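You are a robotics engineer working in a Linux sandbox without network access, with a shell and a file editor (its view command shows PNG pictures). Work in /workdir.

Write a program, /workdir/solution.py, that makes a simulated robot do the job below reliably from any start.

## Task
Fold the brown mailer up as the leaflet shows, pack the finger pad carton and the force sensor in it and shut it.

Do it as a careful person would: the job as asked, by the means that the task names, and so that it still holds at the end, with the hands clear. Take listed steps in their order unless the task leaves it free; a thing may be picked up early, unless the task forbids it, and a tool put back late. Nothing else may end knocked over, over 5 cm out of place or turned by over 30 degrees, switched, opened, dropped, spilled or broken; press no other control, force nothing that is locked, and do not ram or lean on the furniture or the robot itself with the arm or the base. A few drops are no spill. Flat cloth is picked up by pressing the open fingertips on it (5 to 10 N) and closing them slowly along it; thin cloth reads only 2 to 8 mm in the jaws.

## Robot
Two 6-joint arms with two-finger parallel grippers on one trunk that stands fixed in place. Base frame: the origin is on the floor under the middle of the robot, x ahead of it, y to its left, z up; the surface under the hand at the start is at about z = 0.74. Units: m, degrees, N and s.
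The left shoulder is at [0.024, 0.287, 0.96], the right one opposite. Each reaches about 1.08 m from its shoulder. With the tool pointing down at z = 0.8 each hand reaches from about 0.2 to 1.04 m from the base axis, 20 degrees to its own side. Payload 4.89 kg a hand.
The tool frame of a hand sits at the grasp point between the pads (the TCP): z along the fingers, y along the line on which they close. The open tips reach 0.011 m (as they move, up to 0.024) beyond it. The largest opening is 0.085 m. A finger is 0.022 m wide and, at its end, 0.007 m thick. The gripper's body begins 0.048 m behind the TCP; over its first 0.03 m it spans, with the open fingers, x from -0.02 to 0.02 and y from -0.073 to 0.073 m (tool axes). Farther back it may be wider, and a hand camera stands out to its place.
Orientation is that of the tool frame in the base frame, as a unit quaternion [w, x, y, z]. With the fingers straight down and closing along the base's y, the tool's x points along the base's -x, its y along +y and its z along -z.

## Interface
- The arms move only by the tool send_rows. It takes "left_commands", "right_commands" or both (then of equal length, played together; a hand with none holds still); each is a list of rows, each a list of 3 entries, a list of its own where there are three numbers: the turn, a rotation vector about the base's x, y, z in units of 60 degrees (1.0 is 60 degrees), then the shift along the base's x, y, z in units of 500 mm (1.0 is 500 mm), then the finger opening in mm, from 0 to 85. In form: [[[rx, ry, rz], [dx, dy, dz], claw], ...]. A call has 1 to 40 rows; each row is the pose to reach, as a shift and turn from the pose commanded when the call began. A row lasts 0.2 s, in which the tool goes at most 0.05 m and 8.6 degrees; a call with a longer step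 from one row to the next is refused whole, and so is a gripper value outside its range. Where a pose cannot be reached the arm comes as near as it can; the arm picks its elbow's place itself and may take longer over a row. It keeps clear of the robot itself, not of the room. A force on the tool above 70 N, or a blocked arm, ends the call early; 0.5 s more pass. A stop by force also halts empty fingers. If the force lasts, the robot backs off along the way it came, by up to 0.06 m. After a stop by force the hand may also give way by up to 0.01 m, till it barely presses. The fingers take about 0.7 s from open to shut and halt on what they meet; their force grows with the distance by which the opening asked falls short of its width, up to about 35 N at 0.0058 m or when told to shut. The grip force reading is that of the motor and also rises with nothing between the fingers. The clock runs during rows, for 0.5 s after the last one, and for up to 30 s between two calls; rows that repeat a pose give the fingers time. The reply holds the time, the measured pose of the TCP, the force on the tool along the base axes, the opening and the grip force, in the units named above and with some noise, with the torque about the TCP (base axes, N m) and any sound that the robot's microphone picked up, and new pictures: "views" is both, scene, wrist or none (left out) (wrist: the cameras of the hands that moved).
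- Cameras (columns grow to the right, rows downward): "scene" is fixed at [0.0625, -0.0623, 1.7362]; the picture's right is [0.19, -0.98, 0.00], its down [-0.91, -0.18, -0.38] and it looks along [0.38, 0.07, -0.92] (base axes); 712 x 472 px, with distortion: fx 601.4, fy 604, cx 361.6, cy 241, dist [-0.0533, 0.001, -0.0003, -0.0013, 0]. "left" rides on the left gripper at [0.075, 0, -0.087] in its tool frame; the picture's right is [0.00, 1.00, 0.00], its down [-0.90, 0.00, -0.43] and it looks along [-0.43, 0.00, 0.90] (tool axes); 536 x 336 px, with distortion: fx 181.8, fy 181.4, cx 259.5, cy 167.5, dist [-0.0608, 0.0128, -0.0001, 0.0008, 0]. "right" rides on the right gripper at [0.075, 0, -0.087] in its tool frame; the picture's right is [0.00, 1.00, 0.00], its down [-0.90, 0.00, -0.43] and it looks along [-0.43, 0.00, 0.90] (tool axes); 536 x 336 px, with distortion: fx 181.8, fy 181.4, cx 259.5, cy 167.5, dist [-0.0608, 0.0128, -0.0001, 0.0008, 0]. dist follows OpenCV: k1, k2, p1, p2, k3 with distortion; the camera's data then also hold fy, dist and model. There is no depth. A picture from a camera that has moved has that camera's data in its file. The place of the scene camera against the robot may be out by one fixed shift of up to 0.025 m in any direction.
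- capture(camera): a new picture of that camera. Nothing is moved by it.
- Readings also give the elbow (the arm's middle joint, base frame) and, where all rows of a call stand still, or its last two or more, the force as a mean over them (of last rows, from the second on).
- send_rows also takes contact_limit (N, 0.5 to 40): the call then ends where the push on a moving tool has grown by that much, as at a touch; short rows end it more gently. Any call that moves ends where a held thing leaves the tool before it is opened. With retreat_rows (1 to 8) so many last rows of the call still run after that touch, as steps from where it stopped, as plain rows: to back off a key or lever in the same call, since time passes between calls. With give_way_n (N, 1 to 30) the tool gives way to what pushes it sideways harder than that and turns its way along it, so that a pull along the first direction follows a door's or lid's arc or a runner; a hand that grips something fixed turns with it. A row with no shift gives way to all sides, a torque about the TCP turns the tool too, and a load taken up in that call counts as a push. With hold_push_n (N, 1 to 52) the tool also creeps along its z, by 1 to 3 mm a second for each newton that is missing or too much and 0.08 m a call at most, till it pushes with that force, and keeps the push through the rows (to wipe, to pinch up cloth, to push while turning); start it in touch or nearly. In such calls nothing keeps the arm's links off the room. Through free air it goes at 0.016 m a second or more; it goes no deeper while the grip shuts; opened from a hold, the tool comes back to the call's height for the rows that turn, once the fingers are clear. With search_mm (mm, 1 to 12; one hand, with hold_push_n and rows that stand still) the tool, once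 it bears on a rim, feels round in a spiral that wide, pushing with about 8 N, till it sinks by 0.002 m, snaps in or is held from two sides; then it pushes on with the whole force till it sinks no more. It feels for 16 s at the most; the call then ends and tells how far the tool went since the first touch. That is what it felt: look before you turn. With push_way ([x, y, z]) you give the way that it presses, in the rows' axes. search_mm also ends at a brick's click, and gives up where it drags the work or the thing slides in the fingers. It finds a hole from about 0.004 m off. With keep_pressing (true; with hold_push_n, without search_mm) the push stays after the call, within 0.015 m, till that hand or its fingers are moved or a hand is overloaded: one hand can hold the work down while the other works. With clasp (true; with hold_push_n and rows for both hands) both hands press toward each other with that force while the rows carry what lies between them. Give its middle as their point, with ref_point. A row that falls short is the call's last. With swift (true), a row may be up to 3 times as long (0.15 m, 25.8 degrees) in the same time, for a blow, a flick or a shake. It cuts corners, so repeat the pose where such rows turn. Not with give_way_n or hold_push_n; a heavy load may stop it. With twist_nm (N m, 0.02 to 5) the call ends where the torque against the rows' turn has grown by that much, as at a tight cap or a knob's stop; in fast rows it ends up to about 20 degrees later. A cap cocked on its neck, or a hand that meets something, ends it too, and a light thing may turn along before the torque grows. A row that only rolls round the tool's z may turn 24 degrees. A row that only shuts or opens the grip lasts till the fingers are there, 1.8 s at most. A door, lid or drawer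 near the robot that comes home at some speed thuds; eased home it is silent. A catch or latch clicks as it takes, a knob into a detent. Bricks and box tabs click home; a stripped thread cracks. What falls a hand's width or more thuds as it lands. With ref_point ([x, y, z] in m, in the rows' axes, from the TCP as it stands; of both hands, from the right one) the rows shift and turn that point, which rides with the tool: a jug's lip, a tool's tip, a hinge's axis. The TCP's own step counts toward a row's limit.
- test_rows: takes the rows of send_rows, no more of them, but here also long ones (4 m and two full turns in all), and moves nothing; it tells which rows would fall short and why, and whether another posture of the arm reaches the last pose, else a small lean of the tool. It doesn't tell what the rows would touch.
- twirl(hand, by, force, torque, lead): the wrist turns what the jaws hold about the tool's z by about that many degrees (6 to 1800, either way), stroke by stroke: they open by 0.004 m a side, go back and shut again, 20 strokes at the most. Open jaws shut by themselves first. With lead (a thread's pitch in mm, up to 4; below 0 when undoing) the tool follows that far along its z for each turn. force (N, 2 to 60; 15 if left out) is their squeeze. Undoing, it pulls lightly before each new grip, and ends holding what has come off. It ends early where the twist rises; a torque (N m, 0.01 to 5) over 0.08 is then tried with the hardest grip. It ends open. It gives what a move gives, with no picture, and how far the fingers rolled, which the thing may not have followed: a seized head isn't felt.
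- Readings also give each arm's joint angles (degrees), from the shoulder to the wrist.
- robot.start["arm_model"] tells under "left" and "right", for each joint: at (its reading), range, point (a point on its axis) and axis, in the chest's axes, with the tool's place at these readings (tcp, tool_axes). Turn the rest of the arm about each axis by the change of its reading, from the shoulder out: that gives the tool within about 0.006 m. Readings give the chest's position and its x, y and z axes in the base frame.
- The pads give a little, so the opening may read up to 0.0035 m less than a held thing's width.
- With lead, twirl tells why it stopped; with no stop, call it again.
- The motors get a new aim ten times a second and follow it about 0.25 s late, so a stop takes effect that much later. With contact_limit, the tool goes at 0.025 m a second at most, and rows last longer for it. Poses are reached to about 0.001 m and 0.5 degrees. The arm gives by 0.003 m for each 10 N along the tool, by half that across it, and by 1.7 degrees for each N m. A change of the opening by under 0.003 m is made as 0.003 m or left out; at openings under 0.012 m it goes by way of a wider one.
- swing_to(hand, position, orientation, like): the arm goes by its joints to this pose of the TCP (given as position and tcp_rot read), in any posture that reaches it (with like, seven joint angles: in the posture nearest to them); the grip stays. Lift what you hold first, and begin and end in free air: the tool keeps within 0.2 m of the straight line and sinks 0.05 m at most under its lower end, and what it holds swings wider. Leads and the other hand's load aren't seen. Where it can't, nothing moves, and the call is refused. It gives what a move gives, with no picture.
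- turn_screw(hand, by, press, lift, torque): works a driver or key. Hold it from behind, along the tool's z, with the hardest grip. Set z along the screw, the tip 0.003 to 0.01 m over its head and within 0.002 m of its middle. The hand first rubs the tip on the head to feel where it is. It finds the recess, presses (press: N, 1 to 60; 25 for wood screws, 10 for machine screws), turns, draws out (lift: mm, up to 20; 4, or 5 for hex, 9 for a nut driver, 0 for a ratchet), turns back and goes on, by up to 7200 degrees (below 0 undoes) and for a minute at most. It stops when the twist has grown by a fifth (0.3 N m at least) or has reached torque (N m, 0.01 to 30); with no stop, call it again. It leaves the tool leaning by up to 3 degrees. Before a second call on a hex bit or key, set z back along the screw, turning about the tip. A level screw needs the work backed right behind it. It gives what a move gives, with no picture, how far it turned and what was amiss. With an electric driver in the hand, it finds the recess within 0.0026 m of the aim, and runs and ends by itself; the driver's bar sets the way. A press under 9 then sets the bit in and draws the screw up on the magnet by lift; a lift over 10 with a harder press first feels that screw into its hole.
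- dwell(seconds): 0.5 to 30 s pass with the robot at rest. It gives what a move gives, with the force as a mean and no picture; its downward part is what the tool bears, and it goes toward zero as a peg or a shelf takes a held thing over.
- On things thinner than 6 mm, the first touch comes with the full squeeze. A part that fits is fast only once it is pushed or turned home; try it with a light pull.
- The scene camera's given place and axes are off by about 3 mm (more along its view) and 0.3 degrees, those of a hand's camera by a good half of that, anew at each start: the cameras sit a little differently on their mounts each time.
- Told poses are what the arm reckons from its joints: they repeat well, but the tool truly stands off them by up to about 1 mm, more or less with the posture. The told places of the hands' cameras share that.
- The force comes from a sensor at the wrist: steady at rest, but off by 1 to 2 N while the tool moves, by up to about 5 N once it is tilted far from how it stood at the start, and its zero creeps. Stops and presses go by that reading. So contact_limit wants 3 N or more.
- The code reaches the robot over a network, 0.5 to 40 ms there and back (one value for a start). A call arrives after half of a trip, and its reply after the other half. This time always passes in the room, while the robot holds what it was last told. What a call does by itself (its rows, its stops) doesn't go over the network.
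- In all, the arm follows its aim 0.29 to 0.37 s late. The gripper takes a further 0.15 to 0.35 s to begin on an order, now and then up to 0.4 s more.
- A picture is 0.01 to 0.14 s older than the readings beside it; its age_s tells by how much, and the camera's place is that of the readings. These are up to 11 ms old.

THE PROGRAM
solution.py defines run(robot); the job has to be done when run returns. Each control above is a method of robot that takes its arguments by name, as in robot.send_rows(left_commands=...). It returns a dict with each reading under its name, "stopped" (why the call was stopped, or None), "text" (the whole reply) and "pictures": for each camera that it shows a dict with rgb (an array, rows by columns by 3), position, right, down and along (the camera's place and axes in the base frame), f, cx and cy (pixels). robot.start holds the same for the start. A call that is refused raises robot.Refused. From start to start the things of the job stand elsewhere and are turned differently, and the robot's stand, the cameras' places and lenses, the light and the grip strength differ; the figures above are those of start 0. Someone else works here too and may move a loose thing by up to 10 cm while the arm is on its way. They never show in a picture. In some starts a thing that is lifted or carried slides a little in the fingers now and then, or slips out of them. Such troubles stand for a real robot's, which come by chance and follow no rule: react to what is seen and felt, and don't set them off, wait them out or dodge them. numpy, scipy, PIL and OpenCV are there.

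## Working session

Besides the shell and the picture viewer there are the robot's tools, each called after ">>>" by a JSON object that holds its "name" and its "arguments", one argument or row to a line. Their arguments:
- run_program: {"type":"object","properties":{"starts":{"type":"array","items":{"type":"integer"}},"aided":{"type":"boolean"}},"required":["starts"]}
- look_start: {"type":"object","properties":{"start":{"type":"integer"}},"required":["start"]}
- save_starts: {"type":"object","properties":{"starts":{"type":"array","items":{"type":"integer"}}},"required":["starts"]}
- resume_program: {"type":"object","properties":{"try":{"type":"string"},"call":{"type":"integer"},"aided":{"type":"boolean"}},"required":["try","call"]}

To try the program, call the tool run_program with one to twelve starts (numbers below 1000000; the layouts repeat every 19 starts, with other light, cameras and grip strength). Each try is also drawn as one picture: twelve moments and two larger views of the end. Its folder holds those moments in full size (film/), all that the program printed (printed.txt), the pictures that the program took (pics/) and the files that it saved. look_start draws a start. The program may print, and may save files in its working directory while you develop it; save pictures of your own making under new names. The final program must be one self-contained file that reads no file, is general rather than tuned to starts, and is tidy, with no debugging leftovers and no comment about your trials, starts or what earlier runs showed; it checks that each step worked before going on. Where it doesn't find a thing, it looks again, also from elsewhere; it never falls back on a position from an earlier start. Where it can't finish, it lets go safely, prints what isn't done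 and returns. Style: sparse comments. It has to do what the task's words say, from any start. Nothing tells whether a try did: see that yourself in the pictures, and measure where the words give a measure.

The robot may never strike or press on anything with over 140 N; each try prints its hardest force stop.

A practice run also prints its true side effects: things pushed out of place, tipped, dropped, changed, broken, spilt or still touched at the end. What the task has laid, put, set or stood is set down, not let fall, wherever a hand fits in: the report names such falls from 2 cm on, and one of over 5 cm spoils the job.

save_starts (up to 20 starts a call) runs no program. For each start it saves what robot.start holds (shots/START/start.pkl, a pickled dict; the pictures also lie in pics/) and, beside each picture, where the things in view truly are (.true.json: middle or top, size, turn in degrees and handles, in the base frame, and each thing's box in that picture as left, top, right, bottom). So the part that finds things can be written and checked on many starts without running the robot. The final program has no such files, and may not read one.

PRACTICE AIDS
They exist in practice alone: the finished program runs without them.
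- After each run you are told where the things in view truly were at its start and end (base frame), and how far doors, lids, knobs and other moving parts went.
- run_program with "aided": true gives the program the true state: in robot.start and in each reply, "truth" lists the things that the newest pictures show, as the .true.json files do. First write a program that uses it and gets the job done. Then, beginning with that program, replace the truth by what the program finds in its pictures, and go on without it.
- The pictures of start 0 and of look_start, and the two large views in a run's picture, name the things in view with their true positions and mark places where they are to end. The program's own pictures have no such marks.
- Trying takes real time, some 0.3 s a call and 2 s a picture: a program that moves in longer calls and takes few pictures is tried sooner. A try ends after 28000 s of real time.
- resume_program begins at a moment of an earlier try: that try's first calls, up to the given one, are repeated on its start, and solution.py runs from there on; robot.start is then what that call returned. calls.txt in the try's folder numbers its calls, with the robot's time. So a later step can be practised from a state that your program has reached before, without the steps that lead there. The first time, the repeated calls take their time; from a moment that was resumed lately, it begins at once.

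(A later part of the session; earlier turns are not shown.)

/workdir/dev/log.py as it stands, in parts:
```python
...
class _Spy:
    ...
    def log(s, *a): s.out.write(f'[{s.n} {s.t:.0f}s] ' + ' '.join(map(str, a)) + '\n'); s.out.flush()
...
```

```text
truly, parts that move: brown mailer right inner wall turns from 90 (shut) to 0 (open) degrees: -0 at the start, -0.3 to 0.2 on the way, -0.3 at the end; brown mailer right wall top turns from 90 (shut) to 0 (open) degrees: -0 at the start, -0.2 to -0 on the way, -0.2 at the end; brown mailer right outer wall turns from 90 (shut) to 0 (open) degrees: -0 at the start, -0.1 to 0.5 on the way, 0.5 at the end; brown mailer right back ear turns from 90 (shut) to 0 (open) degrees: 0 at the start, 0 to 0 on the way, 0 at the end; brown mailer right lid wing turns from 90 (shut) to 0 (open) degrees: 0 at the start, 0 to 0 on the way, 0 at the end; brown mailer right front ear turns from 90 (shut) to 0 (open) degrees: -0 at the start, -0 to -0 on the way, -0 at the end; brown mailer left lid wing turns from 90 (shut) to 0 (open) degrees: 0 at the start, 0 to 0.1 on the way, 0.1 at the end; brown mailer tuck flap turns from 90 (shut) to 0 (open) degrees: -0 at the start, -0 to -0 on the way, -0 at the end
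laid 159.6

start 5: the program ran to its end; ended at 108 s after 86 calls; force stops 0; side effects: spares mailer left inner is still touched; picture: runs/034_start5/film.png
truly, at the start (base frame, m): brown mailer middle [0.513, -0.052, 0.741], turned -39.0 degrees; finger pad carton middle [0.466, -0.257, 0.749], turned -93.0 degrees; brown mailer inside top [0.516, -0.049, 0.743], turned -39.0 degrees; force sensor middle [0.489, 0.221, 0.749], turned -32.0 degrees; brown mailer left lid wing middle [0.529, 0.133, 0.741], turned to 0.0 degrees (shut 90.0, open 0.0); brown mailer tuck flap middle [0.656, 0.124, 0.741], turned to -0.0 degrees (shut 90.0, open 0.0); brown mailer lid middle [0.61, 0.068, 0.741], turned to -0.0 degrees (shut 90.0, open 0.0); brown mailer right front ear middle [0.551, -0.181, 0.741], turned to -0.0 degrees (shut 90.0, open 0.0); brown mailer left back ear middle [0.476, 0.076, 0.741], turned to 0.0 degrees (shut 90.0, open 0.0); brown mailer right inner wall middle [0.664, -0.174, 0.741], turned to -0.0 degrees (shut 90.0, open 0.0); brown mailer right wall top middle [0.637, -0.153, 0.741], turned to -0.0 degrees (shut 90.0, open 0.0); brown mailer right outer wall middle [0.61, -0.131, 0.741], turned to -0.0 degrees (shut 90.0, open 0.0); brown mailer back wall middle [0.562, 0.008, 0.741], turned to -0.0 degrees (shut 90.0, open 0.0); brown mailer left outer wall middle [0.416, 0.026, 0.741], turned to -0.0 degrees (shut 90.0, open 0.0); brown mailer left wall top middle [0.389, 0.048, 0.741], turned to -0.0 degrees (shut 90.0, open 0.0); brown mailer left inner wall middle [0.363, 0.07, 0.741], turned to -0.0 degrees (shut 90.0, open 0.0)
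truly, at the end (base frame, m): brown mailer middle [0.428, 0.001, 0.742], turned -90.0 degrees; finger pad carton middle [0.51, -0.341, 0.749], turned -90.0 degrees; brown mailer inside top [0.432, 0.001, 0.743], turned -90.0 degrees; force sensor middle [0.551, 0.23, 0.749], turned -33.0 degrees; brown mailer left inner wall middle [0.428, 0.195, 0.742], turned to -0.4 degrees (shut 90.0, open 0.0); brown mailer left wall top middle [0.428, 0.161, 0.742], turned to -0.4 degrees (shut 90.0, open 0.0); brown mailer left outer wall middle [0.428, 0.126, 0.742], turned to 0.4 degrees (shut 90.0, open 0.0); brown mailer left back ear middle [0.504, 0.111, 0.742], turned to 0.0 degrees (shut 90.0, open 0.0); brown mailer left front ear middle [0.352, 0.111, 0.742], turned to 0.2 degrees (shut 90.0, open 0.0); brown mailer left lid wing middle [0.582, 0.106, 0.742], turned to 0.1 degrees (shut 90.0, open 0.0); brown mailer back wall middle [0.506, 0.001, 0.742], turned to -0.1 degrees (shut 90.0, open 0.0); brown mailer front wall middle [0.351, 0.001, 0.742], turned to 0.7 degrees (shut 90.0, open 0.0); brown mailer lid middle [0.583, 0.001, 0.742], turned to 0.1 degrees (shut 90.0, open 0.0); brown mailer tuck flap middle [0.655, 0.001, 0.742], turned to -0.0 degrees (shut 90.0, open 0.0); brown mailer right back ear middle [0.505, -0.109, 0.742], turned to 0.0 degrees (shut 90.0, open 0.0); brown mailer right front ear middle [0.352, -0.11, 0.742], turned to 0.1 degrees (shut 90.0, open 0.0)
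truly, parts that move: brown mailer left lid wing turns from 90 (shut) to 0 (open) degrees: 0 at the start, 0 to 0.1 on the way, 0.1 at the end; brown mailer tuck flap turns from 90 (shut) to 0 (open) degrees: -0 at the start, -0 to -0 on the way, -0 at the end; brown mailer lid turns from 90 (shut) to 0 (open) degrees: -0 at the start, -0 to 0.1 on the way, 0.1 at the end; brown mailer right front ear turns from 90 (shut) to 0 (open) degrees: -0 at the start, -0 to 0.1 on the way, 0.1 at the end; brown mailer left back ear turns from 90 (shut) to 0 (open) degrees: 0 at the start, 0 to 0.1 on the way, 0 at the end; brown mailer right inner wall turns from 90 (shut) to 0 (open) degrees: -0 at the start, -0.4 to -0 on the way, -0.4 at the end; brown mailer right wall top turns from 90 (shut) to 0 (open) degrees: -0 at the start, -0.3 to -0 on the way, -0.3 at the end; brown mailer right outer wall turns from 90 (shut) to 0 (open) degrees: -0 at the start, -0 to 0.6 on the way, 0.6 at the end
laid 107.8

start 8: the program ran to its end; ended at 156 s after 122 calls; force stops 0; side effects: none; picture: runs/034_start8/film.png
truly, at the start (base frame, m): brown mailer middle [0.497, -0.137, 0.741], turned -19.0 degrees; finger pad carton middle [0.406, -0.34, 0.749], turned -156.0 degrees; brown mailer inside top [0.498, -0.134, 0.743], turned -19.0 degrees; force sensor middle [0.467, 0.164, 0.749], turned 25.0 degrees; brown mailer tuck flap middle [0.572, 0.077, 0.741], turned to -0.0 degrees (shut 90.0, open 0.0); brown mailer right lid wing middle [0.646, -0.027, 0.741], turned to 0.0 degrees (shut 90.0, open 0.0); brown mailer lid middle [0.548, 0.009, 0.741], turned to -0.0 degrees (shut 90.0, open 0.0); brown mailer right back ear middle [0.626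, -0.101, 0.741], turned to 0.0 degrees (shut 90.0, open 0.0); brown mailer back wall middle [0.523, -0.064, 0.741], turned to -0.0 degrees (shut 90.0, open 0.0); brown mailer left lid wing middle [0.448, 0.042, 0.741], turned to 0.0 degrees (shut 90.0, open 0.0); brown mailer left back ear middle [0.418, -0.029, 0.741], turned to 0.0 degrees (shut 90.0, open 0.0); brown mailer right outer wall middle [0.615, -0.178, 0.741], turned to -0.0 degrees (shut 90.0, open 0.0); brown mailer right wall top middle [0.648, -0.19, 0.741], turned to -0.0 degrees (shut 90.0, open 0.0); brown mailer right inner wall middle [0.68, -0.201, 0.741], turned to -0.0 degrees (shut 90.0, open 0.0); leaflet middle [0.887, -0.179, 0.873], turned -93.0 degrees; brown mailer right front ear middle [0.576, -0.246, 0.741], turned to -0.0 degrees (shut 90.0, open 0.0)
truly, at the end (base frame, m): brown mailer middle [0.415, -0.001, 0.742], turned -88.0 degrees; finger pad carton middle [0.406, -0.34, 0.749], turned -156.0 degrees; brown mailer inside top [0.419, -0.001, 0.743], turned -88.0 degrees; force sensor middle [0.541, 0.21, 0.749], turned 26.0 degrees; brown mailer left inner wall middle [0.408, 0.192, 0.742], turned to 0.2 degrees (shut 90.0, open 0.0); brown mailer left wall top middle [0.41, 0.158, 0.742], turned to -0.2 degrees (shut 90.0, open 0.0); brown mailer left outer wall middle [0.411, 0.123, 0.742], turned to -0.1 degrees (shut 90.0, open 0.0); brown mailer left back ear middle [0.488, 0.111, 0.742], turned to 0.1 degrees (shut 90.0, open 0.0); brown mailer left front ear middle [0.335, 0.106, 0.742], turned to 0.1 degrees (shut 90.0, open 0.0); brown mailer left lid wing middle [0.565, 0.108, 0.742], turned to 0.1 degrees (shut 90.0, open 0.0); brown mailer back wall middle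 [0.493, 0.001, 0.742], turned to -0.5 degrees (shut 90.0, open 0.0); brown mailer front wall middle [0.337, -0.004, 0.742], turned to 0.6 degrees (shut 90.0, open 0.0); brown mailer lid middle [0.569, 0.004, 0.742], turned to 0.1 degrees (shut 90.0, open 0.0); brown mailer tuck flap middle [0.642, 0.006, 0.742], turned to -0.0 degrees (shut 90.0, open 0.0); brown mailer right inner wall middle [0.421, -0.195, 0.742], turned to -0.1 degrees (shut 90.0, open 0.0); brown mailer right back ear middle [0.495, -0.109, 0.742], turned to 0.0 degrees (shut 90.0, open 0.0)
truly, parts that move: brown mailer tuck flap turns from 90 (shut) to 0 (open) degrees: -0 at the start, -0 to -0 on the way, -0 at the end; brown mailer right lid wing turns from 90 (shut) to 0 (open) degrees: 0 at the start, 0 to 0 on the way, 0 at the end; brown mailer lid turns from 90 (shut) to 0 (open) degrees: -0 at the start, -0 to 0.1 on the way, 0.1 at the end; brown mailer right back ear turns from 90 (shut) to 0 (open) degrees: 0 at the start, 0 to 0 on the way, 0 at the end; brown mailer back wall turns from 90 (shut) to 0 (open) degrees: -0 at the start, -0.5 to 0.8 on the way, -0.5 at the end; brown mailer left lid wing turns from 90 (shut) to 0 (open) degrees: 0 at the start, 0 to 0.1 on the way, 0.1 at the end; brown mailer left back ear turns from 90 (shut) to 0 (open) degrees: 0 at the start, 0 to 0.1 on the way, 0.1 at the end; brown mailer right outer wall turns from 90 (shut) to 0 (open) degrees: -0 at the start, -0.1 to 0.5 on the way, 0.5 at the end
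[122] STUCK lay_out  the blank could not be laid square
stuck the blank could not be laid square

start 11: the program ran to its end; ended at 67 s after 48 calls; force stops 0; side effects: spares mailer left inner is still touched; picture: runs/034_start11/film.png
truly, at the start (base frame, m): brown mailer middle [0.531, -0.105, 0.741], turned -11.0 degrees; finger pad carton middle [0.483, -0.358, 0.749], turned -108.0 degrees; brown mailer inside top [0.532, -0.101, 0.743], turned -11.0 degrees; force sensor middle [0.519, 0.28, 0.749], turned -84.0 degrees; brown mailer right front ear middle [0.625, -0.201, 0.741], turned to -0.0 degrees (shut 90.0, open 0.0); brown mailer front wall middle [0.516, -0.182, 0.741], turned to 0.0 degrees (shut 90.0, open 0.0); brown mailer right outer wall middle [0.654, -0.129, 0.741], turned to -0.0 degrees (shut 90.0, open 0.0); brown mailer tuck flap middle [0.574, 0.118, 0.741], turned to -0.0 degrees (shut 90.0, open 0.0); brown mailer left front ear middle [0.408, -0.159, 0.741], turned to -0.0 degrees (shut 90.0, open 0.0); brown mailer right wall top middle [0.688, -0.136, 0.741], turned to -0.0 degrees (shut 90.0, open 0.0); brown mailer lid middle [0.56, 0.046, 0.741], turned to -0.0 degrees (shut 90.0, open 0.0); brown mailer left lid wing middle [0.457, 0.065, 0.741], turned to 0.0 degrees (shut 90.0, open 0.0); brown mailer right inner wall middle [0.721, -0.142, 0.741], turned to -0.0 degrees (shut 90.0, open 0.0); brown mailer right lid wing middle [0.663, 0.026, 0.741], turned to 0.0 degrees (shut 90.0, open 0.0); brown mailer back wall middle [0.546, -0.029, 0.741], turned to -0.0 degrees (shut 90.0, open 0.0); brown mailer left outer wall middle [0.408, -0.082, 0.741], turned to -0.0 degrees (shut 90.0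, open 0.0)
truly, at the end (base frame, m): brown mailer middle [0.421, -0.001, 0.742], turned -90.0 degrees; finger pad carton middle [0.483, -0.358, 0.749], turned -108.0 degrees; brown mailer inside top [0.425, -0.001, 0.743], turned -90.0 degrees; force sensor middle [0.519, 0.28, 0.749], turned -84.0 degrees; brown mailer left inner wall middle [0.42, 0.193, 0.742], turned to -0.3 degrees (shut 90.0, open 0.0); brown mailer left wall top middle [0.42, 0.159, 0.742], turned to -0.1 degrees (shut 90.0, open 0.0); brown mailer left outer wall middle [0.42, 0.124, 0.742], turned to 0.2 degrees (shut 90.0, open 0.0); brown mailer left back ear middle [0.497, 0.11, 0.742], turned to 0.1 degrees (shut 90.0, open 0.0); brown mailer left front ear middle [0.344, 0.109, 0.742], turned to 0.1 degrees (shut 90.0, open 0.0); brown mailer left lid wing middle [0.574, 0.105, 0.742], turned to 0.1 degrees (shut 90.0, open 0.0); brown mailer front wall middle [0.343, -0.001, 0.742], turned to 0.2 degrees (shut 90.0, open 0.0); brown mailer back wall middle [0.499, 0.0, 0.742], turned to -0.1 degrees (shut 90.0, open 0.0); brown mailer lid middle [0.575, 0.0, 0.742], turned to 0.1 degrees (shut 90.0, open 0.0); brown mailer tuck flap middle [0.648, 0.001, 0.742], turned to -0.0 degrees (shut 90.0, open 0.0); brown mailer right back ear middle [0.498, -0.11, 0.742], turned to 0.0 degrees (shut 90.0, open 0.0); brown mailer right front ear middle [0.345, -0.111, 0.742], turned to 0.0 degrees (shut 90.0, open 0.0)
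truly, parts that move: brown mailer right front ear turns from 90 (shut) to 0 (open) degrees: -0 at the start, -0 to -0 on the way, 0 at the end; brown mailer front wall turns from 90 (shut) to 0 (open) degrees: 0 at the start, 0 to 0.2 on the way, 0.2 at the end; brown mailer right outer wall turns from 90 (shut) to 0 (open) degrees: -0 at the start, -0 to 0.5 on the way, 0.5 at the end; brown mailer tuck flap turns from 90 (shut) to 0 (open) degrees: -0 at the start, -0 to -0 on the way, -0 at the end; brown mailer left front ear turns from 90 (shut) to 0 (open) degrees: -0 at the start, -0 to 0.1 on the way, 0.1 at the end; brown mailer right wall top turns from 90 (shut) to 0 (open) degrees: -0 at the start, -0.5 to -0 on the way, -0.4 at the end; brown mailer lid turns from 90 (shut) to 0 (open) degrees: -0 at the start, -0 to 0.1 on the way, 0.1 at the end; brown mailer left lid wing turns from 90 (shut) to 0 (open) degrees: 0 at the start, 0 to 0.1 on the way, 0.1 at the end
laid 66.7

start 13: the program ran to its end; ended at 62 s after 48 calls; force stops 0; side effects: spares mailer left inner is still touched; picture: runs/034_start13/film.png
truly, at the start (base frame, m): brown mailer middle [0.534, -0.009, 0.741], turned 118.0 degrees; finger pad carton middle [0.42, -0.347, 0.749], turned -6.0 degrees; brown mailer inside top [0.53, -0.011, 0.743], turned 118.0 degrees; force sensor middle [0.428, 0.228, 0.749], turned -7.0 degrees; brown mailer right front ear middle [0.548, 0.124, 0.741], turned to -0.0 degrees (shut 90.0, open 0.0); brown mailer right wall top middle [0.458, 0.131, 0.741], turned to -0.0 degrees (shut 90.0, open 0.0); brown mailer right outer wall middle [0.474, 0.101, 0.741], turned to -0.0 degrees (shut 90.0, open 0.0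); brown mailer right inner wall middle [0.441, 0.161, 0.741], turned to -0.0 degrees (shut 90.0, open 0.0); brown mailer front wall middle [0.602, 0.028, 0.741], turned to 0.0 degrees (shut 90.0, open 0.0); brown mailer left lid wing middle [0.448, -0.174, 0.741], turned to 0.0 degrees (shut 90.0, open 0.0); brown mailer left back ear middle [0.519, -0.142, 0.741], turned to 0.0 degrees (shut 90.0, open 0.0); brown mailer left inner wall middle [0.626, -0.18, 0.741], turned to -0.0 degrees (shut 90.0, open 0.0); brown mailer right back ear middle [0.414, 0.051, 0.741], turned to 0.0 degrees (shut 90.0, open 0.0); brown mailer left wall top middle [0.609, -0.15, 0.741], turned to -0.0 degrees (shut 90.0, open 0.0); brown mailer left outer wall middle [0.593, -0.119, 0.741], turned to -0.0 degrees (shut 90.0, open 0.0); brown mailer left front ear middle [0.653, -0.07, 0.741], turned to -0.0 degrees (shut 90.0, open 0.0)
truly, at the end (base frame, m): brown mailer middle [0.418, 0.001, 0.742], turned -90.0 degrees; finger pad carton middle [0.42, -0.347, 0.749], turned -6.0 degrees; brown mailer inside top [0.422, 0.001, 0.743], turned -90.0 degrees; force sensor middle [0.511, 0.3, 0.749], turned -8.0 degrees; brown mailer left inner wall middle [0.419, 0.195, 0.742], turned to -0.5 degrees (shut 90.0, open 0.0); brown mailer left wall top middle [0.419, 0.161, 0.742], turned to -0.4 degrees (shut 90.0, open 0.0); brown mailer left outer wall middle [0.419, 0.126, 0.742], turned to 0.5 degrees (shut 90.0, open 0.0); brown mailer left front ear middle [0.342, 0.111, 0.742], turned to 0.0 degrees (shut 90.0, open 0.0); brown mailer left back ear middle [0.495, 0.11, 0.742], turned to 0.0 degrees (shut 90.0, open 0.0); brown mailer left lid wing middle [0.573, 0.105, 0.742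], turned to 0.0 degrees (shut 90.0, open 0.0); brown mailer front wall middle [0.341, 0.001, 0.742], turned to 0.3 degrees (shut 90.0, open 0.0); brown mailer back wall middle [0.496, 0.0, 0.742], turned to -0.3 degrees (shut 90.0, open 0.0); brown mailer lid middle [0.573, 0.0, 0.742], turned to 0.2 degrees (shut 90.0, open 0.0); brown mailer tuck flap middle [0.645, -0.001, 0.742], turned to -0.0 degrees (shut 90.0, open 0.0); brown mailer right front ear middle [0.341, -0.109, 0.742], turned to 0.1 degrees (shut 90.0, open 0.0); brown mailer right back ear middle [0.494, -0.11, 0.742], turned to 0.1 degrees (shut 90.0, open 0.0)
truly, parts that move: brown mailer right front ear turns from 90 (shut) to 0 (open) degrees: -0 at the start, -0 to 0.1 on the way, 0.1 at the end; brown mailer right wall top turns from 90 (shut) to 0 (open) degrees: -0 at the start, -0 to -0 on the way, -0 at the end; brown mailer right outer wall turns from 90 (shut) to 0 (open) degrees: -0 at the start, -0 to -0 on the way, -0 at the end; brown mailer right inner wall turns from 90 (shut) to 0 (open) degrees: -0 at the start, -0 to -0 on the way, -0 at the end; brown mailer front wall turns from 90 (shut) to 0 (open) degrees: 0 at the start, 0 to 0.3 on the way, 0.3 at the end; brown mailer left lid wing turns from 90 (shut) to 0 (open) degrees: 0 at the start, 0 to 0 on the way, 0 at the end; brown mailer left back ear turns from 90 (shut) to 0 (open) degrees: 0 at the start, 0 to 0 on the way, 0 at the end; brown mailer left inner wall turns from 90 (shut) to 0 (open) degrees: -0 at the start, -0.5 to -0 on the way, -0.5 at the end
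laid 62.2

start 14: the program ran to its end; ended at 70 s after 55 calls; force stops 0; side effects: spares mailer left inner is still touched; picture: runs/034_start14/film.png
truly, at the start (base frame, m): brown mailer middle [0.385, -0.097, 0.741], turned -98.0 degrees; finger pad carton middle [0.488, -0.315, 0.749], turned -12.0 degrees; brown mailer inside top [0.389, -0.097, 0.743], turned -98.0 degrees; force sensor middle [0.512, 0.138, 0.749], turned -30.0 degrees; brown mailer left inner wall middle [0.411, 0.095, 0.741], turned to -0.0 degrees (shut 90.0, open 0.0); brown mailer left back ear middle [0.476, 0.002, 0.741], turned to 0.0 degrees (shut 90.0, open 0.0); brown mailer left wall top middle [0.407, 0.062, 0.741], turned to -0.0 degrees (shut 90.0, open 0.0); brown mailer left lid wing middle [0.552, -0.014, 0.741], turned to 0.0 degrees (shut 90.0, open 0.0); brown mailer left outer wall middle [0.402, 0.027, 0.741], turned to -0.0 degrees (shut 90.0, open 0.0); brown mailer left front ear middle [0.324, 0.023, 0.741], turned to -0.0 degrees (shut 90.0, open 0.0); brown mailer right lid wing middle [0.523, -0.221, 0.741], turned to 0.0 degrees (shut 90.0, open 0.0); brown mailer lid middle [0.538, -0.117, 0.741], turned to -0.0 degrees (shut 90.0, open 0.0); brown mailer back wall middle [0.463, -0.107, 0.741], turned to -0.0 degrees (shut 90.0, open 0.0); leaflet middle [0.79, -0.082, 0.873], turned -96.0 degrees; brown mailer tuck flap middle [0.61, -0.127, 0.741], turned to -0.0 degrees (shut 90.0, open 0.0); brown mailer right back ear middle [0.446, -0.216, 0.741], turned to 0.0 degrees (shut 90.0, open 0.0)
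truly, at the end (base frame, m): brown mailer middle [0.42, 0.0, 0.742], turned -90.0 degrees; finger pad carton middle [0.518, -0.35, 0.749], turned -78.0 degrees; brown mailer inside top [0.424, 0.0, 0.743], turned -90.0 degrees; force sensor middle [0.56, 0.2, 0.749], turned -30.0 degrees; brown mailer left inner wall middle [0.42, 0.194, 0.742], turned to -0.1 degrees (shut 90.0, open 0.0); brown mailer left wall top middle [0.42, 0.16, 0.742], turned to -0.2 degrees (shut 90.0, open 0.0); brown mailer left outer wall middle [0.42, 0.125, 0.742], turned to 0.5 degrees (shut 90.0, open 0.0); brown mailer left back ear middle [0.496, 0.11, 0.742], turned to 0.0 degrees (shut 90.0, open 0.0); brown mailer left front ear middle [0.343, 0.11, 0.742], turned to 0.0 degrees (shut 90.0, open 0.0); brown mailer left lid wing middle [0.573, 0.105, 0.742], turned to 0.0 degrees (shut 90.0, open 0.0); brown mailer front wall middle [0.342, 0.0, 0.742], turned to 0.3 degrees (shut 90.0, open 0.0); brown mailer back wall middle [0.498, 0.0, 0.742], turned to -0.1 degrees (shut 90.0, open 0.0); brown mailer lid middle [0.574, 0.0, 0.742], turned to 0.1 degrees (shut 90.0, open 0.0); brown mailer tuck flap middle [0.647, 0.0, 0.742], turned to -0.0 degrees (shut 90.0, open 0.0); brown mailer right back ear middle [0.496, -0.11, 0.742], turned to 0.1 degrees (shut 90.0, open 0.0); brown mailer right front ear middle [0.343, -0.11, 0.742], turned to 0.1 degrees (shut 90.0, open 0.0)
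truly, parts that move: brown mailer left inner wall turns from 90 (shut) to 0 (open) degrees: -0 at the start, -0.1 to -0 on the way, -0.1 at the end; brown mailer left back ear turns from 90 (shut) to 0 (open) degrees: 0 at the start, 0 to 0 on the way, 0 at the end; brown mailer left wall top turns from 90 (shut) to 0 (open) degrees: -0 at the start, -0.2 to -0 on the way, -0.2 at the end; brown mailer left lid wing turns from 90 (shut) to 0 (open) degrees: 0 at the start, 0 to 0 on the way, 0 at the end; brown mailer left outer wall turns from 90 (shut) to 0 (open) degrees: -0 at the start, -0 to 0.5 on the way, 0.5 at the end; brown mailer left front ear turns from 90 (shut) to 0 (open) degrees: -0 at the start, -0 to -0 on the way, 0 at the end; brown mailer right lid wing turns from 90 (shut) to 0 (open) degrees: 0 at the start, 0 to 0 on the way, 0 at the end; brown mailer lid turns from 90 (shut) to 0 (open) degrees: -0 at the start, -0 to 0.1 on the way, 0.1 at the end
laid 70.3

start 16: the program ran to its end; ended at 53 s after 41 calls; force stops 0; side effects: spares mailer left inner is still touched; picture: runs/034_start16/film.png
truly, at the start (base frame, m): brown mailer middle [0.418, -0.077, 0.741], turned -128.0 degrees; finger pad carton middle [0.437, -0.371, 0.749], turned -172.0 degrees; brown mailer inside top [0.422, -0.08, 0.743], turned -128.0 degrees; force sensor middle [0.524, 0.235, 0.749], turned 82.0 degrees; brown mailer left inner wall middle [0.537, 0.076, 0.741], turned to -0.0 degrees (shut 90.0, open 0.0); brown mailer left wall top middle [0.516, 0.049, 0.741], turned to -0.0 degrees (shut 90.0, open 0.0); brown mailer left outer wall middle [0.495, 0.022, 0.741], turned to -0.0 degrees (shut 90.0, open 0.0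); leaflet middle [0.795, -0.009, 0.873], turned -87.0 degrees; brown mailer left front ear middle [0.425, 0.056, 0.741], turned to -0.0 degrees (shut 90.0, open 0.0); brown mailer left back ear middle [0.546, -0.037, 0.741], turned to 0.0 degrees (shut 90.0, open 0.0); brown mailer tuck flap middle [0.598, -0.216, 0.741], turned to -0.0 degrees (shut 90.0, open 0.0); brown mailer right lid wing middle [0.476, -0.254, 0.741], turned to 0.0 degrees (shut 90.0, open 0.0); brown mailer left lid wing middle [0.604, -0.088, 0.741], turned to 0.0 degrees (shut 90.0, open 0.0); brown mailer lid middle [0.541, -0.172, 0.741], turned to -0.0 degrees (shut 90.0, open 0.0); brown mailer front wall middle [0.357, -0.03, 0.741], turned to 0.0 degrees (shut 90.0, open 0.0); brown mailer right back ear middle [0.412, -0.211, 0.741], turned to 0.0 degrees (shut 90.0, open 0.0)
truly, at the end (base frame, m): brown mailer middle [0.42, 0.0, 0.742], turned -90.0 degrees; finger pad carton middle [0.437, -0.371, 0.749], turned -172.0 degrees; brown mailer inside top [0.424, 0.0, 0.743], turned -90.0 degrees; force sensor middle [0.549, 0.259, 0.749], turned 82.0 degrees; brown mailer left inner wall middle [0.421, 0.194, 0.742], turned to -0.5 degrees (shut 90.0, open 0.0); brown mailer left wall top middle [0.421, 0.16, 0.743], turned to -0.4 degrees (shut 90.0, open 0.0); brown mailer left outer wall middle [0.421, 0.125, 0.742], turned to 0.8 degrees (shut 90.0, open 0.0); brown mailer left back ear middle [0.497, 0.11, 0.742], turned to 0.0 degrees (shut 90.0, open 0.0); brown mailer left front ear middle [0.344, 0.111, 0.742], turned to 0.0 degrees (shut 90.0, open 0.0); brown mailer left lid wing middle [0.574, 0.104, 0.742], turned to 0.0 degrees (shut 90.0, open 0.0); brown mailer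 front wall middle [0.342, 0.001, 0.742], turned to 0.2 degrees (shut 90.0, open 0.0); brown mailer back wall middle [0.498, 0.0, 0.742], turned to -0.3 degrees (shut 90.0, open 0.0); brown mailer lid middle [0.575, -0.001, 0.742], turned to 0.2 degrees (shut 90.0, open 0.0); brown mailer tuck flap middle [0.647, -0.001, 0.742], turned to -0.0 degrees (shut 90.0, open 0.0); brown mailer right back ear middle [0.496, -0.11, 0.742], turned to 0.1 degrees (shut 90.0, open 0.0); brown mailer right front ear middle [0.343, -0.11, 0.742], turned to 0.2 degrees (shut 90.0, open 0.0)
truly, parts that move: brown mailer left inner wall turns from 90 (shut) to 0 (open) degrees: -0 at the start, -0.5 to -0 on the way, -0.5 at the end; brown mailer left wall top turns from 90 (shut) to 0 (open) degrees: -0 at the start, -0.4 to -0 on the way, -0.4 at the end; brown mailer left outer wall turns from 90 (shut) to 0 (open) degrees: -0 at the start, -0 to 0.8 on the way, 0.8 at the end; brown mailer left front ear turns from 90 (shut) to 0 (open) degrees: -0 at the start, -0 to -0 on the way, 0 at the end; brown mailer left back ear turns from 90 (shut) to 0 (open) degrees: 0 at the start, 0 to 0 on the way, 0 at the end; brown mailer tuck flap turns from 90 (shut) to 0 (open) degrees: -0 at the start, -0 to -0 on the way, -0 at the end; brown mailer right lid wing turns from 90 (shut) to 0 (open) degrees: 0 at the start, 0 to 0 on the way, 0 at the end; brown mailer left lid wing turns from 90 (shut) to 0 (open) degrees: 0 at the start, 0 to 0 on the way, 0 at the end
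laid 52.7

start 17: the program ran to its end; ended at 71 s after 54 calls; force stops 0; side effects: spares mailer left inner is still touched; picture: runs/034_start17/film.png
truly, at the start (base frame, m): brown mailer middle [0.496, -0.086, 0.741], turned -136.0 degrees; finger pad carton middle [0.345, -0.324, 0.749], turned 14.0 degrees; brown mailer inside top [0.499, -0.089, 0.743], turned -136.0 degrees; force sensor middle [0.391, 0.266, 0.749], turned -115.0 degrees; brown mailer left inner wall middle [0.636, 0.048, 0.741], turned to -0.0 degrees (shut 90.0, open 0.0); brown mailer left front ear middle [0.523, 0.045, 0.741], turned to -0.0 degrees (shut 90.0, open 0.0); brown mailer left wall top middle [0.611, 0.024, 0.741], turned to -0.0 degrees (shut 90.0, open 0.0); leaflet middle [0.848, 0.057, 0.873], turned -87.0 degrees; brown mailer left outer wall middle [0.586, 0.0, 0.741], turned to -0.0 degrees (shut 90.0, open 0.0); brown mailer tuck flap middle [0.653, -0.251, 0.741], turned to -0.0 degrees (shut 90.0, open 0.0); brown mailer right lid wing middle [0.526, -0.27, 0.741], turned to 0.0 degrees (shut 90.0, open 0.0); masking tape middle [0.848, -0.56, 0.752], turned -70.0 degrees; brown mailer lid middle [0.603, -0.198, 0.741], turned to -0.0 degrees (shut 90.0, open 0.0); brown mailer left back ear middle [0.628, -0.065, 0.741], turned to 0.0 degrees (shut 90.0, open 0.0); brown mailer front wall middle [0.442, -0.03, 0.741], turned to 0.0 degrees (shut 90.0, open 0.0); brown mailer left lid wing middle [0.678, -0.125, 0.741], turned to 0.0 degrees (shut 90.0, open 0.0)
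truly, at the end (base frame, m): brown mailer middle [0.419, 0.001, 0.741], turned -90.0 degrees; finger pad carton middle [0.379, -0.37, 0.749], turned 90.0 degrees; brown mailer inside top [0.423, 0.001, 0.743], turned -90.0 degrees; force sensor middle [0.389, 0.35, 0.749], turned -115.0 degrees; brown mailer left inner wall middle [0.42, 0.194, 0.742], turned to 0.2 degrees (shut 90.0, open 0.0); brown mailer left wall top middle [0.42, 0.161, 0.742], turned to -0.0 degrees (shut 90.0, open 0.0); brown mailer left outer wall middle [0.419, 0.126, 0.742], turned to 0.2 degrees (shut 90.0, open 0.0); brown mailer left back ear middle [0.496, 0.111, 0.742], turned to 0.0 degrees (shut 90.0, open 0.0); brown mailer left front ear middle [0.343, 0.111, 0.742], turned to 0.0 degrees (shut 90.0, open 0.0); brown mailer left lid wing middle [0.573, 0.105, 0.742], turned to 0.0 degrees (shut 90.0, open 0.0); brown mailer front wall middle [0.341, 0.001, 0.742], turned to 0.3 degrees (shut 90.0, open 0.0); brown mailer back wall middle [0.497, 0.0, 0.741], turned to 0.0 degrees (shut 90.0, open 0.0); brown mailer lid middle [0.573, 0.0, 0.742], turned to 0.1 degrees (shut 90.0, open 0.0); brown mailer tuck flap middle [0.646, 0.0, 0.742], turned to -0.0 degrees (shut 90.0, open 0.0); brown mailer right back ear middle [0.495, -0.11, 0.742], turned to 0.1 degrees (shut 90.0, open 0.0); brown mailer right front ear middle [0.342, -0.109, 0.742], turned to 0.2 degrees (shut 90.0, open 0.0)
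truly, parts that move: brown mailer left inner wall turns from 90 (shut) to 0 (open) degrees: -0 at the start, -0 to 0.2 on the way, 0.2 at the end; brown mailer left front ear turns from 90 (shut) to 0 (open) degrees: -0 at the start, -0 to -0 on the way, 0 at the end; brown mailer left wall top turns from 90 (shut) to 0 (open) degrees: -0 at the start, -0 to -0 on the way, -0 at the end; brown mailer left outer wall turns from 90 (shut) to 0 (open) degrees: -0 at the start, -0 to 0.4 on the way, 0.2 at the end; brown mailer tuck flap turns from 90 (shut) to 0 (open) degrees: -0 at the start, -0 to -0 on the way, -0 at the end; brown mailer right lid wing turns from 90 (shut) to 0 (open) degrees: 0 at the start, 0 to 0 on the way, 0 at the end; brown mailer lid turns from 90 (shut) to 0 (open) degrees: -0 at the start, -0 to 0.1 on the way, 0.1 at the end; brown mailer left back ear turns from 90 (shut) to 0 (open) degrees: 0 at the start, 0 to 0 on the way, 0 at the end
laid 71.3
```

```bash
cd /workdir
cut -c1-250 runs/034_start8/log.txt | sed -n 1,75p
```

```text
[0 0s] > calibrate 
[1 4s]     calibrate 607 s 13 l  o85.0 F[ 0.2 -0.6 -0.3] r  o85.0 F[-0.5 -0.5  0.9] 
[1 4s] TEXT t: 3.5 | left_position: [0.5099, 0.1103, 0.89] | left_tcp_rot: [-0.002, 0.708, -0.707, 0.002] | left_contact_force: [0.2, -0.6, -0.3] | left_wrist_torque: [0.09, 0.03, 0.01] | left_opening: 0.085 | left_gripper_force: 0.1 | left_joint ang
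[4 8s]     calibrate 607 s 21 l  o85.0 F[-0.1 -0.3  0.3] r  o85.0 F[-0.7 -0.5  0. ] 
[5 10s]     calibrate 607 s 3 l  o85.0 F[ 0.3 -0.3 -0.1] r  o85.0 F[ 0.1 -0.5  0.9] 
[8 13s]     calibrate 607 s 15 l  o85.0 F[ 0.7 -1.  -1.2] r  o85.0 F[ 0.2  1.1 -0.4] 
[11 13s] > seek force sensor
[11 13s] find fs [466. 164.   0.] 29.4 err [-1.  0.] yaw 25.0 tilt 0 z 0.749
[11 13s] items fs [466. 164.   0.] err [-1.  0.] edge 316.0
[11 13s] > seek finger pad carton
[11 13s] find fpc [ 404.5 -339.2  204.5] 3.2 err [-1.5  0.8] yaw -156.0 tilt 0 z 0.749
[11 13s] items fs [466. 164.   0.] err [-1.  0.] fpc [ 404.5 -339.2  204.5] err [-1.5  0.8] edge 316.0
[11 13s] calibrate  [ 496.4 -137.5  -19.1]  agree 0.70 doubt [0.2 0.1 0.1] fits 2 | ERR [-0.6 -0.3  0.1] z-0 t0 
[11 13s] fixes [  0.04  -0.28   0.15 -14.83   5.73   3.75] [ 0.1   0.15  0.    0.97  2.19 -2.4 ] [ 0.15 -0.15  0.02 -0.13 -0.99 -3.47] True
[11 13s] > lay_out 
[11 13s] > park force sensor left
[11 13s] > pick force sensor left
[12 18s]     pick 685 s 5 l [-127.7  274.6  116.2] o70.6 F[ 0.   0.  -0.1] r [ 106.7 -268.1  250.1] o85.0 F[ 0.   1.  -0.1] 
[13 18s] find fs [467. 164.   0.] 10.4 err [0. 0.] yaw 25.0 tilt 0 z 0.749
[14 20s]     pick 685 s 3 l [-127.3  274.5   45.3] o70.6 F[ 0.3  0.2 -0.3] r [ 106.7 -268.   250.1] o85.0 F[-0.4  0.5  0. ] 
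[15 20s] find fs [467. 164.   0.] 12.2 err [0. 0.] yaw 25.0 tilt 0 z 0.749
[16 21s]     pick 699 s 1 l [-126.4  274.6   31.9] o70.6 F[0.1 0.  0. ] r [ 106.8 -267.9  250. ] o85.0 F[-0.3  0.3  0.1] 
[17 22s]     pick 700 s 1 l [-127.3  274.4   10.8] o70.6 F[ 0.8  0.4 -0.1] r [ 106.7 -268.   250.1] o85.0 F[0.1 0.4 0.1] 
[18 24s]     pick 701 s 2 l [-126.7  274.7    5.3] o44.9 F[0.6 0.1 0. ] r [ 106.7 -268.   250. ] o85.0 F[0.1 0.4 0. ] 
[19 26s]     park 726 s 6 l [-72.1 342.8  17.7] o44.9 F[ 0.3  0.3 -1.5] r [ 106.8 -267.9  250. ] o85.0 F[0.2 0.6 0.1] 
[20 28s]     park 727 s 1 l [-72.  342.9   5.2] o44.9 F[0.2 0.  0.1] r [ 106.7 -268.   250. ] o85.0 F[-0.2  0.6 -0.1] stopped in row 1 (left hand): the force on the tool changed by as much as was asked; the c
[20 28s] TEXT t: 27.6 | left_position: [0.5376, 0.21, 0.7665] | left_tcp_rot: [0.069, -0.002, 0.998, 0.0] | left_contact_force: [0.2, 0.0, 0.1] | left_wrist_torque: [0.0, 0.04, 0.0] | left_opening: 0.0449 | left_gripper_force: 19.4 | left_joint angle
[21 29s]     park 728 s 2 l [-72.5 342.7   9.3] o64.7 F[ 0.1 -0.2  0.1] r [ 106.7 -268.   250.1] o85.0 F[-0.1  0.4  0.1] 
[22 30s]     park 729 s 4 l [-73.1 342.  113. ] o64.7 F[ 0.   0.4 -0.7] r [ 106.7 -267.9  250. ] o85.0 F[-0.2  0.5  0.3] 
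[23 30s] find fs [540. 210.   0.] 9.9 err [-1.  0.] yaw 26.0 tilt 0 z 0.749
[24 32s]     park 732 s 4 l [-73.1 342.1 212.6] o64.7 F[ 0.6 -0.1 -0.8] r [ 106.8 -267.9  250. ] o85.0 F[ 0.3  0.5 -0.1] 
[24 32s] items fs [540. 210.   0.]  fpc [ 404.5 -339.2  204.5]  edge 316.0
[25 34s]     lay_out 805 s 8 l [-260.1  547.5  249.4] o83.1 F[ 0.8 -1.1 -1.7] r [ 106.8 -268.1  250.1] o85.0 F[-0.6  0.3 -0.9] 
[25 34s] > pinch right
[26 37s]     pinch 777 s 9 l [-259.9  547.7  249.9] o83.1 F[ 1.3 -0.9 -1.3] r [218.5   3.7 132.7] o85.0 F[-0.6 -0.4  1. ] 
[28 37s] look right scene [ 496.6 -137.5  -19.1]  agree 0.64 doubt [0.3 0.2 0.1] fits 1 | ERR [-0.4 -0.3  0.1] z-0 t0 
[29 38s]     pinch 777 s 4 l [-259.5  547.5  249.8] o83.1 F[ 1.1 -0.9 -1.3] r [219.3   3.2  48.5] o85.0 F[-0.6  0.2  1.5] 
[31 38s] look right scene [ 496.7 -137.5  -19. ]  agree 0.67 doubt [0.2 0.2 0.1] fits 1 | ERR [-0.3 -0.3  0.2] z-0 t0 
[32 40s]     pinch 781 s 2 l [-259.2  547.7  249.8] o83.1 F[ 1.1 -1.  -1.1] r [219.    3.1  25.4] o85.0 F[-1.  -0.4  2. ] 
[33 41s]     pinch 782 s 1 l [-259.2  547.7  249.8] o83.1 F[ 1.1 -0.9 -1.2] r [218.9   3.4   9. ] o85.0 F[-0.6 -0.2  1.1] 
[34 42s]     pinch 785 s 5 l [-259.2  547.7  249.8] o83.1 F[ 1.2 -1.2 -1.3] r [219.3   3.1   3.5] o85.0 F[-0.7  0.1  1.4] stopped in row 5 (right hand): the force on the tool changed by as much as was asked; the 
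[34 42s] TEXT t: 42.5 | left_position: [0.4301, 0.4696, 1.0002] | left_tcp_rot: [0.002, 0.0, 0.976, -0.217] | left_contact_force: [1.2, -1.2, -1.3] | left_wrist_torque: [0.08, 0.19, -0.06] | left_opening: 0.0831 | left_gripper_force: 0.1 | left_joint
[35 46s]     pinch 789 s 12 l [-259.3  547.6  249.8] o83.1 F[ 1.1 -1.1 -1.3] r [219.2  -1.5   2.5] o80.7 F[-0.4 -1.6  5.7] 
[36 48s]     lay_out 815 s 2 l [-259.2  547.7  249.7] o83.1 F[ 1.2 -1.1 -1.1] r [219.4  -1.7   3.9] o85.0 F[-0.2  0.3 -0.3] 
[37 50s]     lay_out 816 s 6 l [-259.1  547.7  249.7] o83.1 F[ 1.3 -1.  -1.3] r [218.8  -1.7 189.1] o85.0 F[0.6 0.5 0.3] 
[38 51s]     lay_out 805 s 1 l [-259.2  547.7  249.8] o83.1 F[ 1.3 -0.9 -1.3] r [218.8  -1.8 189.1] o85.0 F[0.7 0.1 0.6] 
[38 51s] > pinch right
[39 52s]     pinch 777 s 3 l [-259.3  547.7  249.8] o83.1 F[ 1.1 -1.1 -1.2] r [219.3   3.8 133.4] o85.0 F[-0.4  0.1  0.3] 
[41 52s] look right scene [ 496.9 -137.3  -18.9]  agree 0.64 doubt [0.2 0.2 0.1] fits 1 | ERR [-0.7 -0.1  0. ] z0 t0 
[42 54s]     pinch 777 s 4 l [-258.4  547.8  249.8] o83.1 F[ 1.3 -0.9 -1.4] r [219.2   3.2  48.8] o85.0 F[-0.7  0.4  0.9] 
[44 54s] look right scene [ 497.1 -137.3  -18.9]  agree 0.59 doubt [0.2 0.2 0.1] fits 1 | ERR [-0.5 -0.1  0.1] z0 t0 
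[45 55s]     pinch 781 s 2 l [-258.3  547.9  249.8] o83.1 F[ 1.2 -0.9 -1.4] r [219.1   3.3  25.3] o85.0 F[-0.9  0.   0.3] 
[46 56s]     pinch 782 s 1 l [-258.2  547.9  249.7] o83.1 F[ 1.1 -0.9 -1.6] r [218.9   3.1   9.1] o85.0 F[-0.2  0.   0.7] 
[47 58s]     pinch 785 s 5 l [-258.3  547.9  249.8] o83.1 F[ 1.1 -0.9 -1.3] r [219.    3.8   3.9] o85.0 F[-1.7 -1.1  1.6] stopped in row 5 (right hand): the force on the tool changed by as much as was asked; the 
[48 61s]     pinch 789 s 12 l [-258.5  547.8  249.8] o83.1 F[ 1.1 -0.6 -1.6] r [219.2  -2.2   2.9] o79.2 F[-2.8 -1.3  7.2] 
[49 63s]     lay_out 815 s 2 l [-258.3  547.9  249.7] o83.1 F[ 1.2 -0.8 -1.7] r [219.4  -2.3   4.7] o85.0 F[-0.5 -0.2  0.2] 
[50 65s]     lay_out 816 s 6 l [-258.3  547.9  249.7] o83.1 F[ 1.1 -0.6 -1.4] r [218.8  -2.2 189.1] o85.0 F[ 0.   0.  -0.2] 
[51 66s]     lay_out 805 s 1 l [-258.3  547.9  249.8] o83.1 F[ 1.1 -0.5 -1.3] r [218.9  -2.1 189. ] o85.0 F[ 0.1 -0.1 -0.1] 
[51 66s] > pinch right
[52 67s]     pinch 777 s 3 l [-258.3  547.9  249.8] o83.1 F[ 1.  -0.9 -1.1] r [218.7   3.1 133.5] o85.0 F[-0.3 -0.5  0. ] 
[54 67s] look right scene [ 497.  -137.8  -19.1]  agree 0.63 doubt [0.3 0.2 0.1] fits 1 | ERR [-0.3 -0.1  0. ] z0 t0 
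[55 69s]     pinch 777 s 4 l [-260.7  547.3  249.8] o83.1 F[ 0.5 -0.4 -1.1] r [219.1   3.9  48.2] o85.0 F[-0.5  1.1  0.8] 
[57 69s] look right scene [ 496.9 -137.8  -19.1]  agree 0.67 doubt [0.2 0.2 0.1] fits 1 | ERR [-0.3 -0.1  0.1] z0 t0 
[58 70s]     pinch 781 s 2 l [-260.5  547.4  249.8] o83.1 F[ 0.4 -0.8 -1.3] r [219.1   3.9  25.1] o85.0 F[0.3 0.5 0.6] 
[59 71s]     pinch 782 s 1 l [-260.5  547.4  249.8] o83.1 F[ 0.6 -0.5 -1.3] r [219.    3.8   9.3] o85.0 F[-0.3  0.1  0.5] 
[60 73s]     pinch 785 s 5 l [-260.5  547.4  249.8] o83.1 F[ 0.7 -0.7 -1.3] r [219.    3.9   3.6] o85.0 F[-0.9 -0.6  1.2] stopped in row 5 (right hand): the force on the tool changed by as much as was asked; the 
[61 76s]     pinch 789 s 12 l [-260.6  547.3  249.8] o83.1 F[ 0.8 -0.6 -1.1] r [219.4  -2.    3.2] o79.6 F[-1.4  0.5  5.9] 
[62 78s]     lay_out 815 s 2 l [-260.5  547.4  249.7] o83.1 F[ 0.6 -0.6 -1.2] r [219.6  -1.9   4.8] o85.0 F[-0.4  0.   0.2] 
[63 80s]     lay_out 816 s 6 l [-260.4  547.4  249.7] o83.1 F[ 0.7 -0.9 -1.2] r [219.1  -2.1 189.5] o85.0 F[-0.5  0.4  0.4] 
[64 81s]     lay_out 805 s 1 l [-260.5  547.4  249.8] o83.1 F[ 0.8 -0.7 -1.4] r [219.1  -2.  189.3] o85.0 F[-0.1  0.2 -0.1] 
[64 81s] > pinch right
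[65 82s]     pinch 777 s 3 l [-260.5  547.4  249.8] o83.1 F[ 0.9 -0.8 -1.3] r [219.3   3.3 132.9] o85.0 F[0.1 0.5 0.2] 
[67 82s] look right scene [ 496.6 -138.1  -19.4]  agree 0.66 doubt [0.2 0.2 0.1] fits 1 | ERR [-0.6 -0.2  0.2] z0 t0 
[68 84s]     pinch 777 s 4 l [-263.2  546.4  249.8] o83.1 F[ 1.  -0.6 -1.3] r [218.7   3.6  47.2] o85.0 F[-1.1 -0.3  0.2] 
[70 84s] look right scene [ 496.7 -138.1  -19.4]  agree 0.68 doubt [0.2 0.2 0.1] fits 1 | ERR [-0.5 -0.2  0.2] z0 t0 
```

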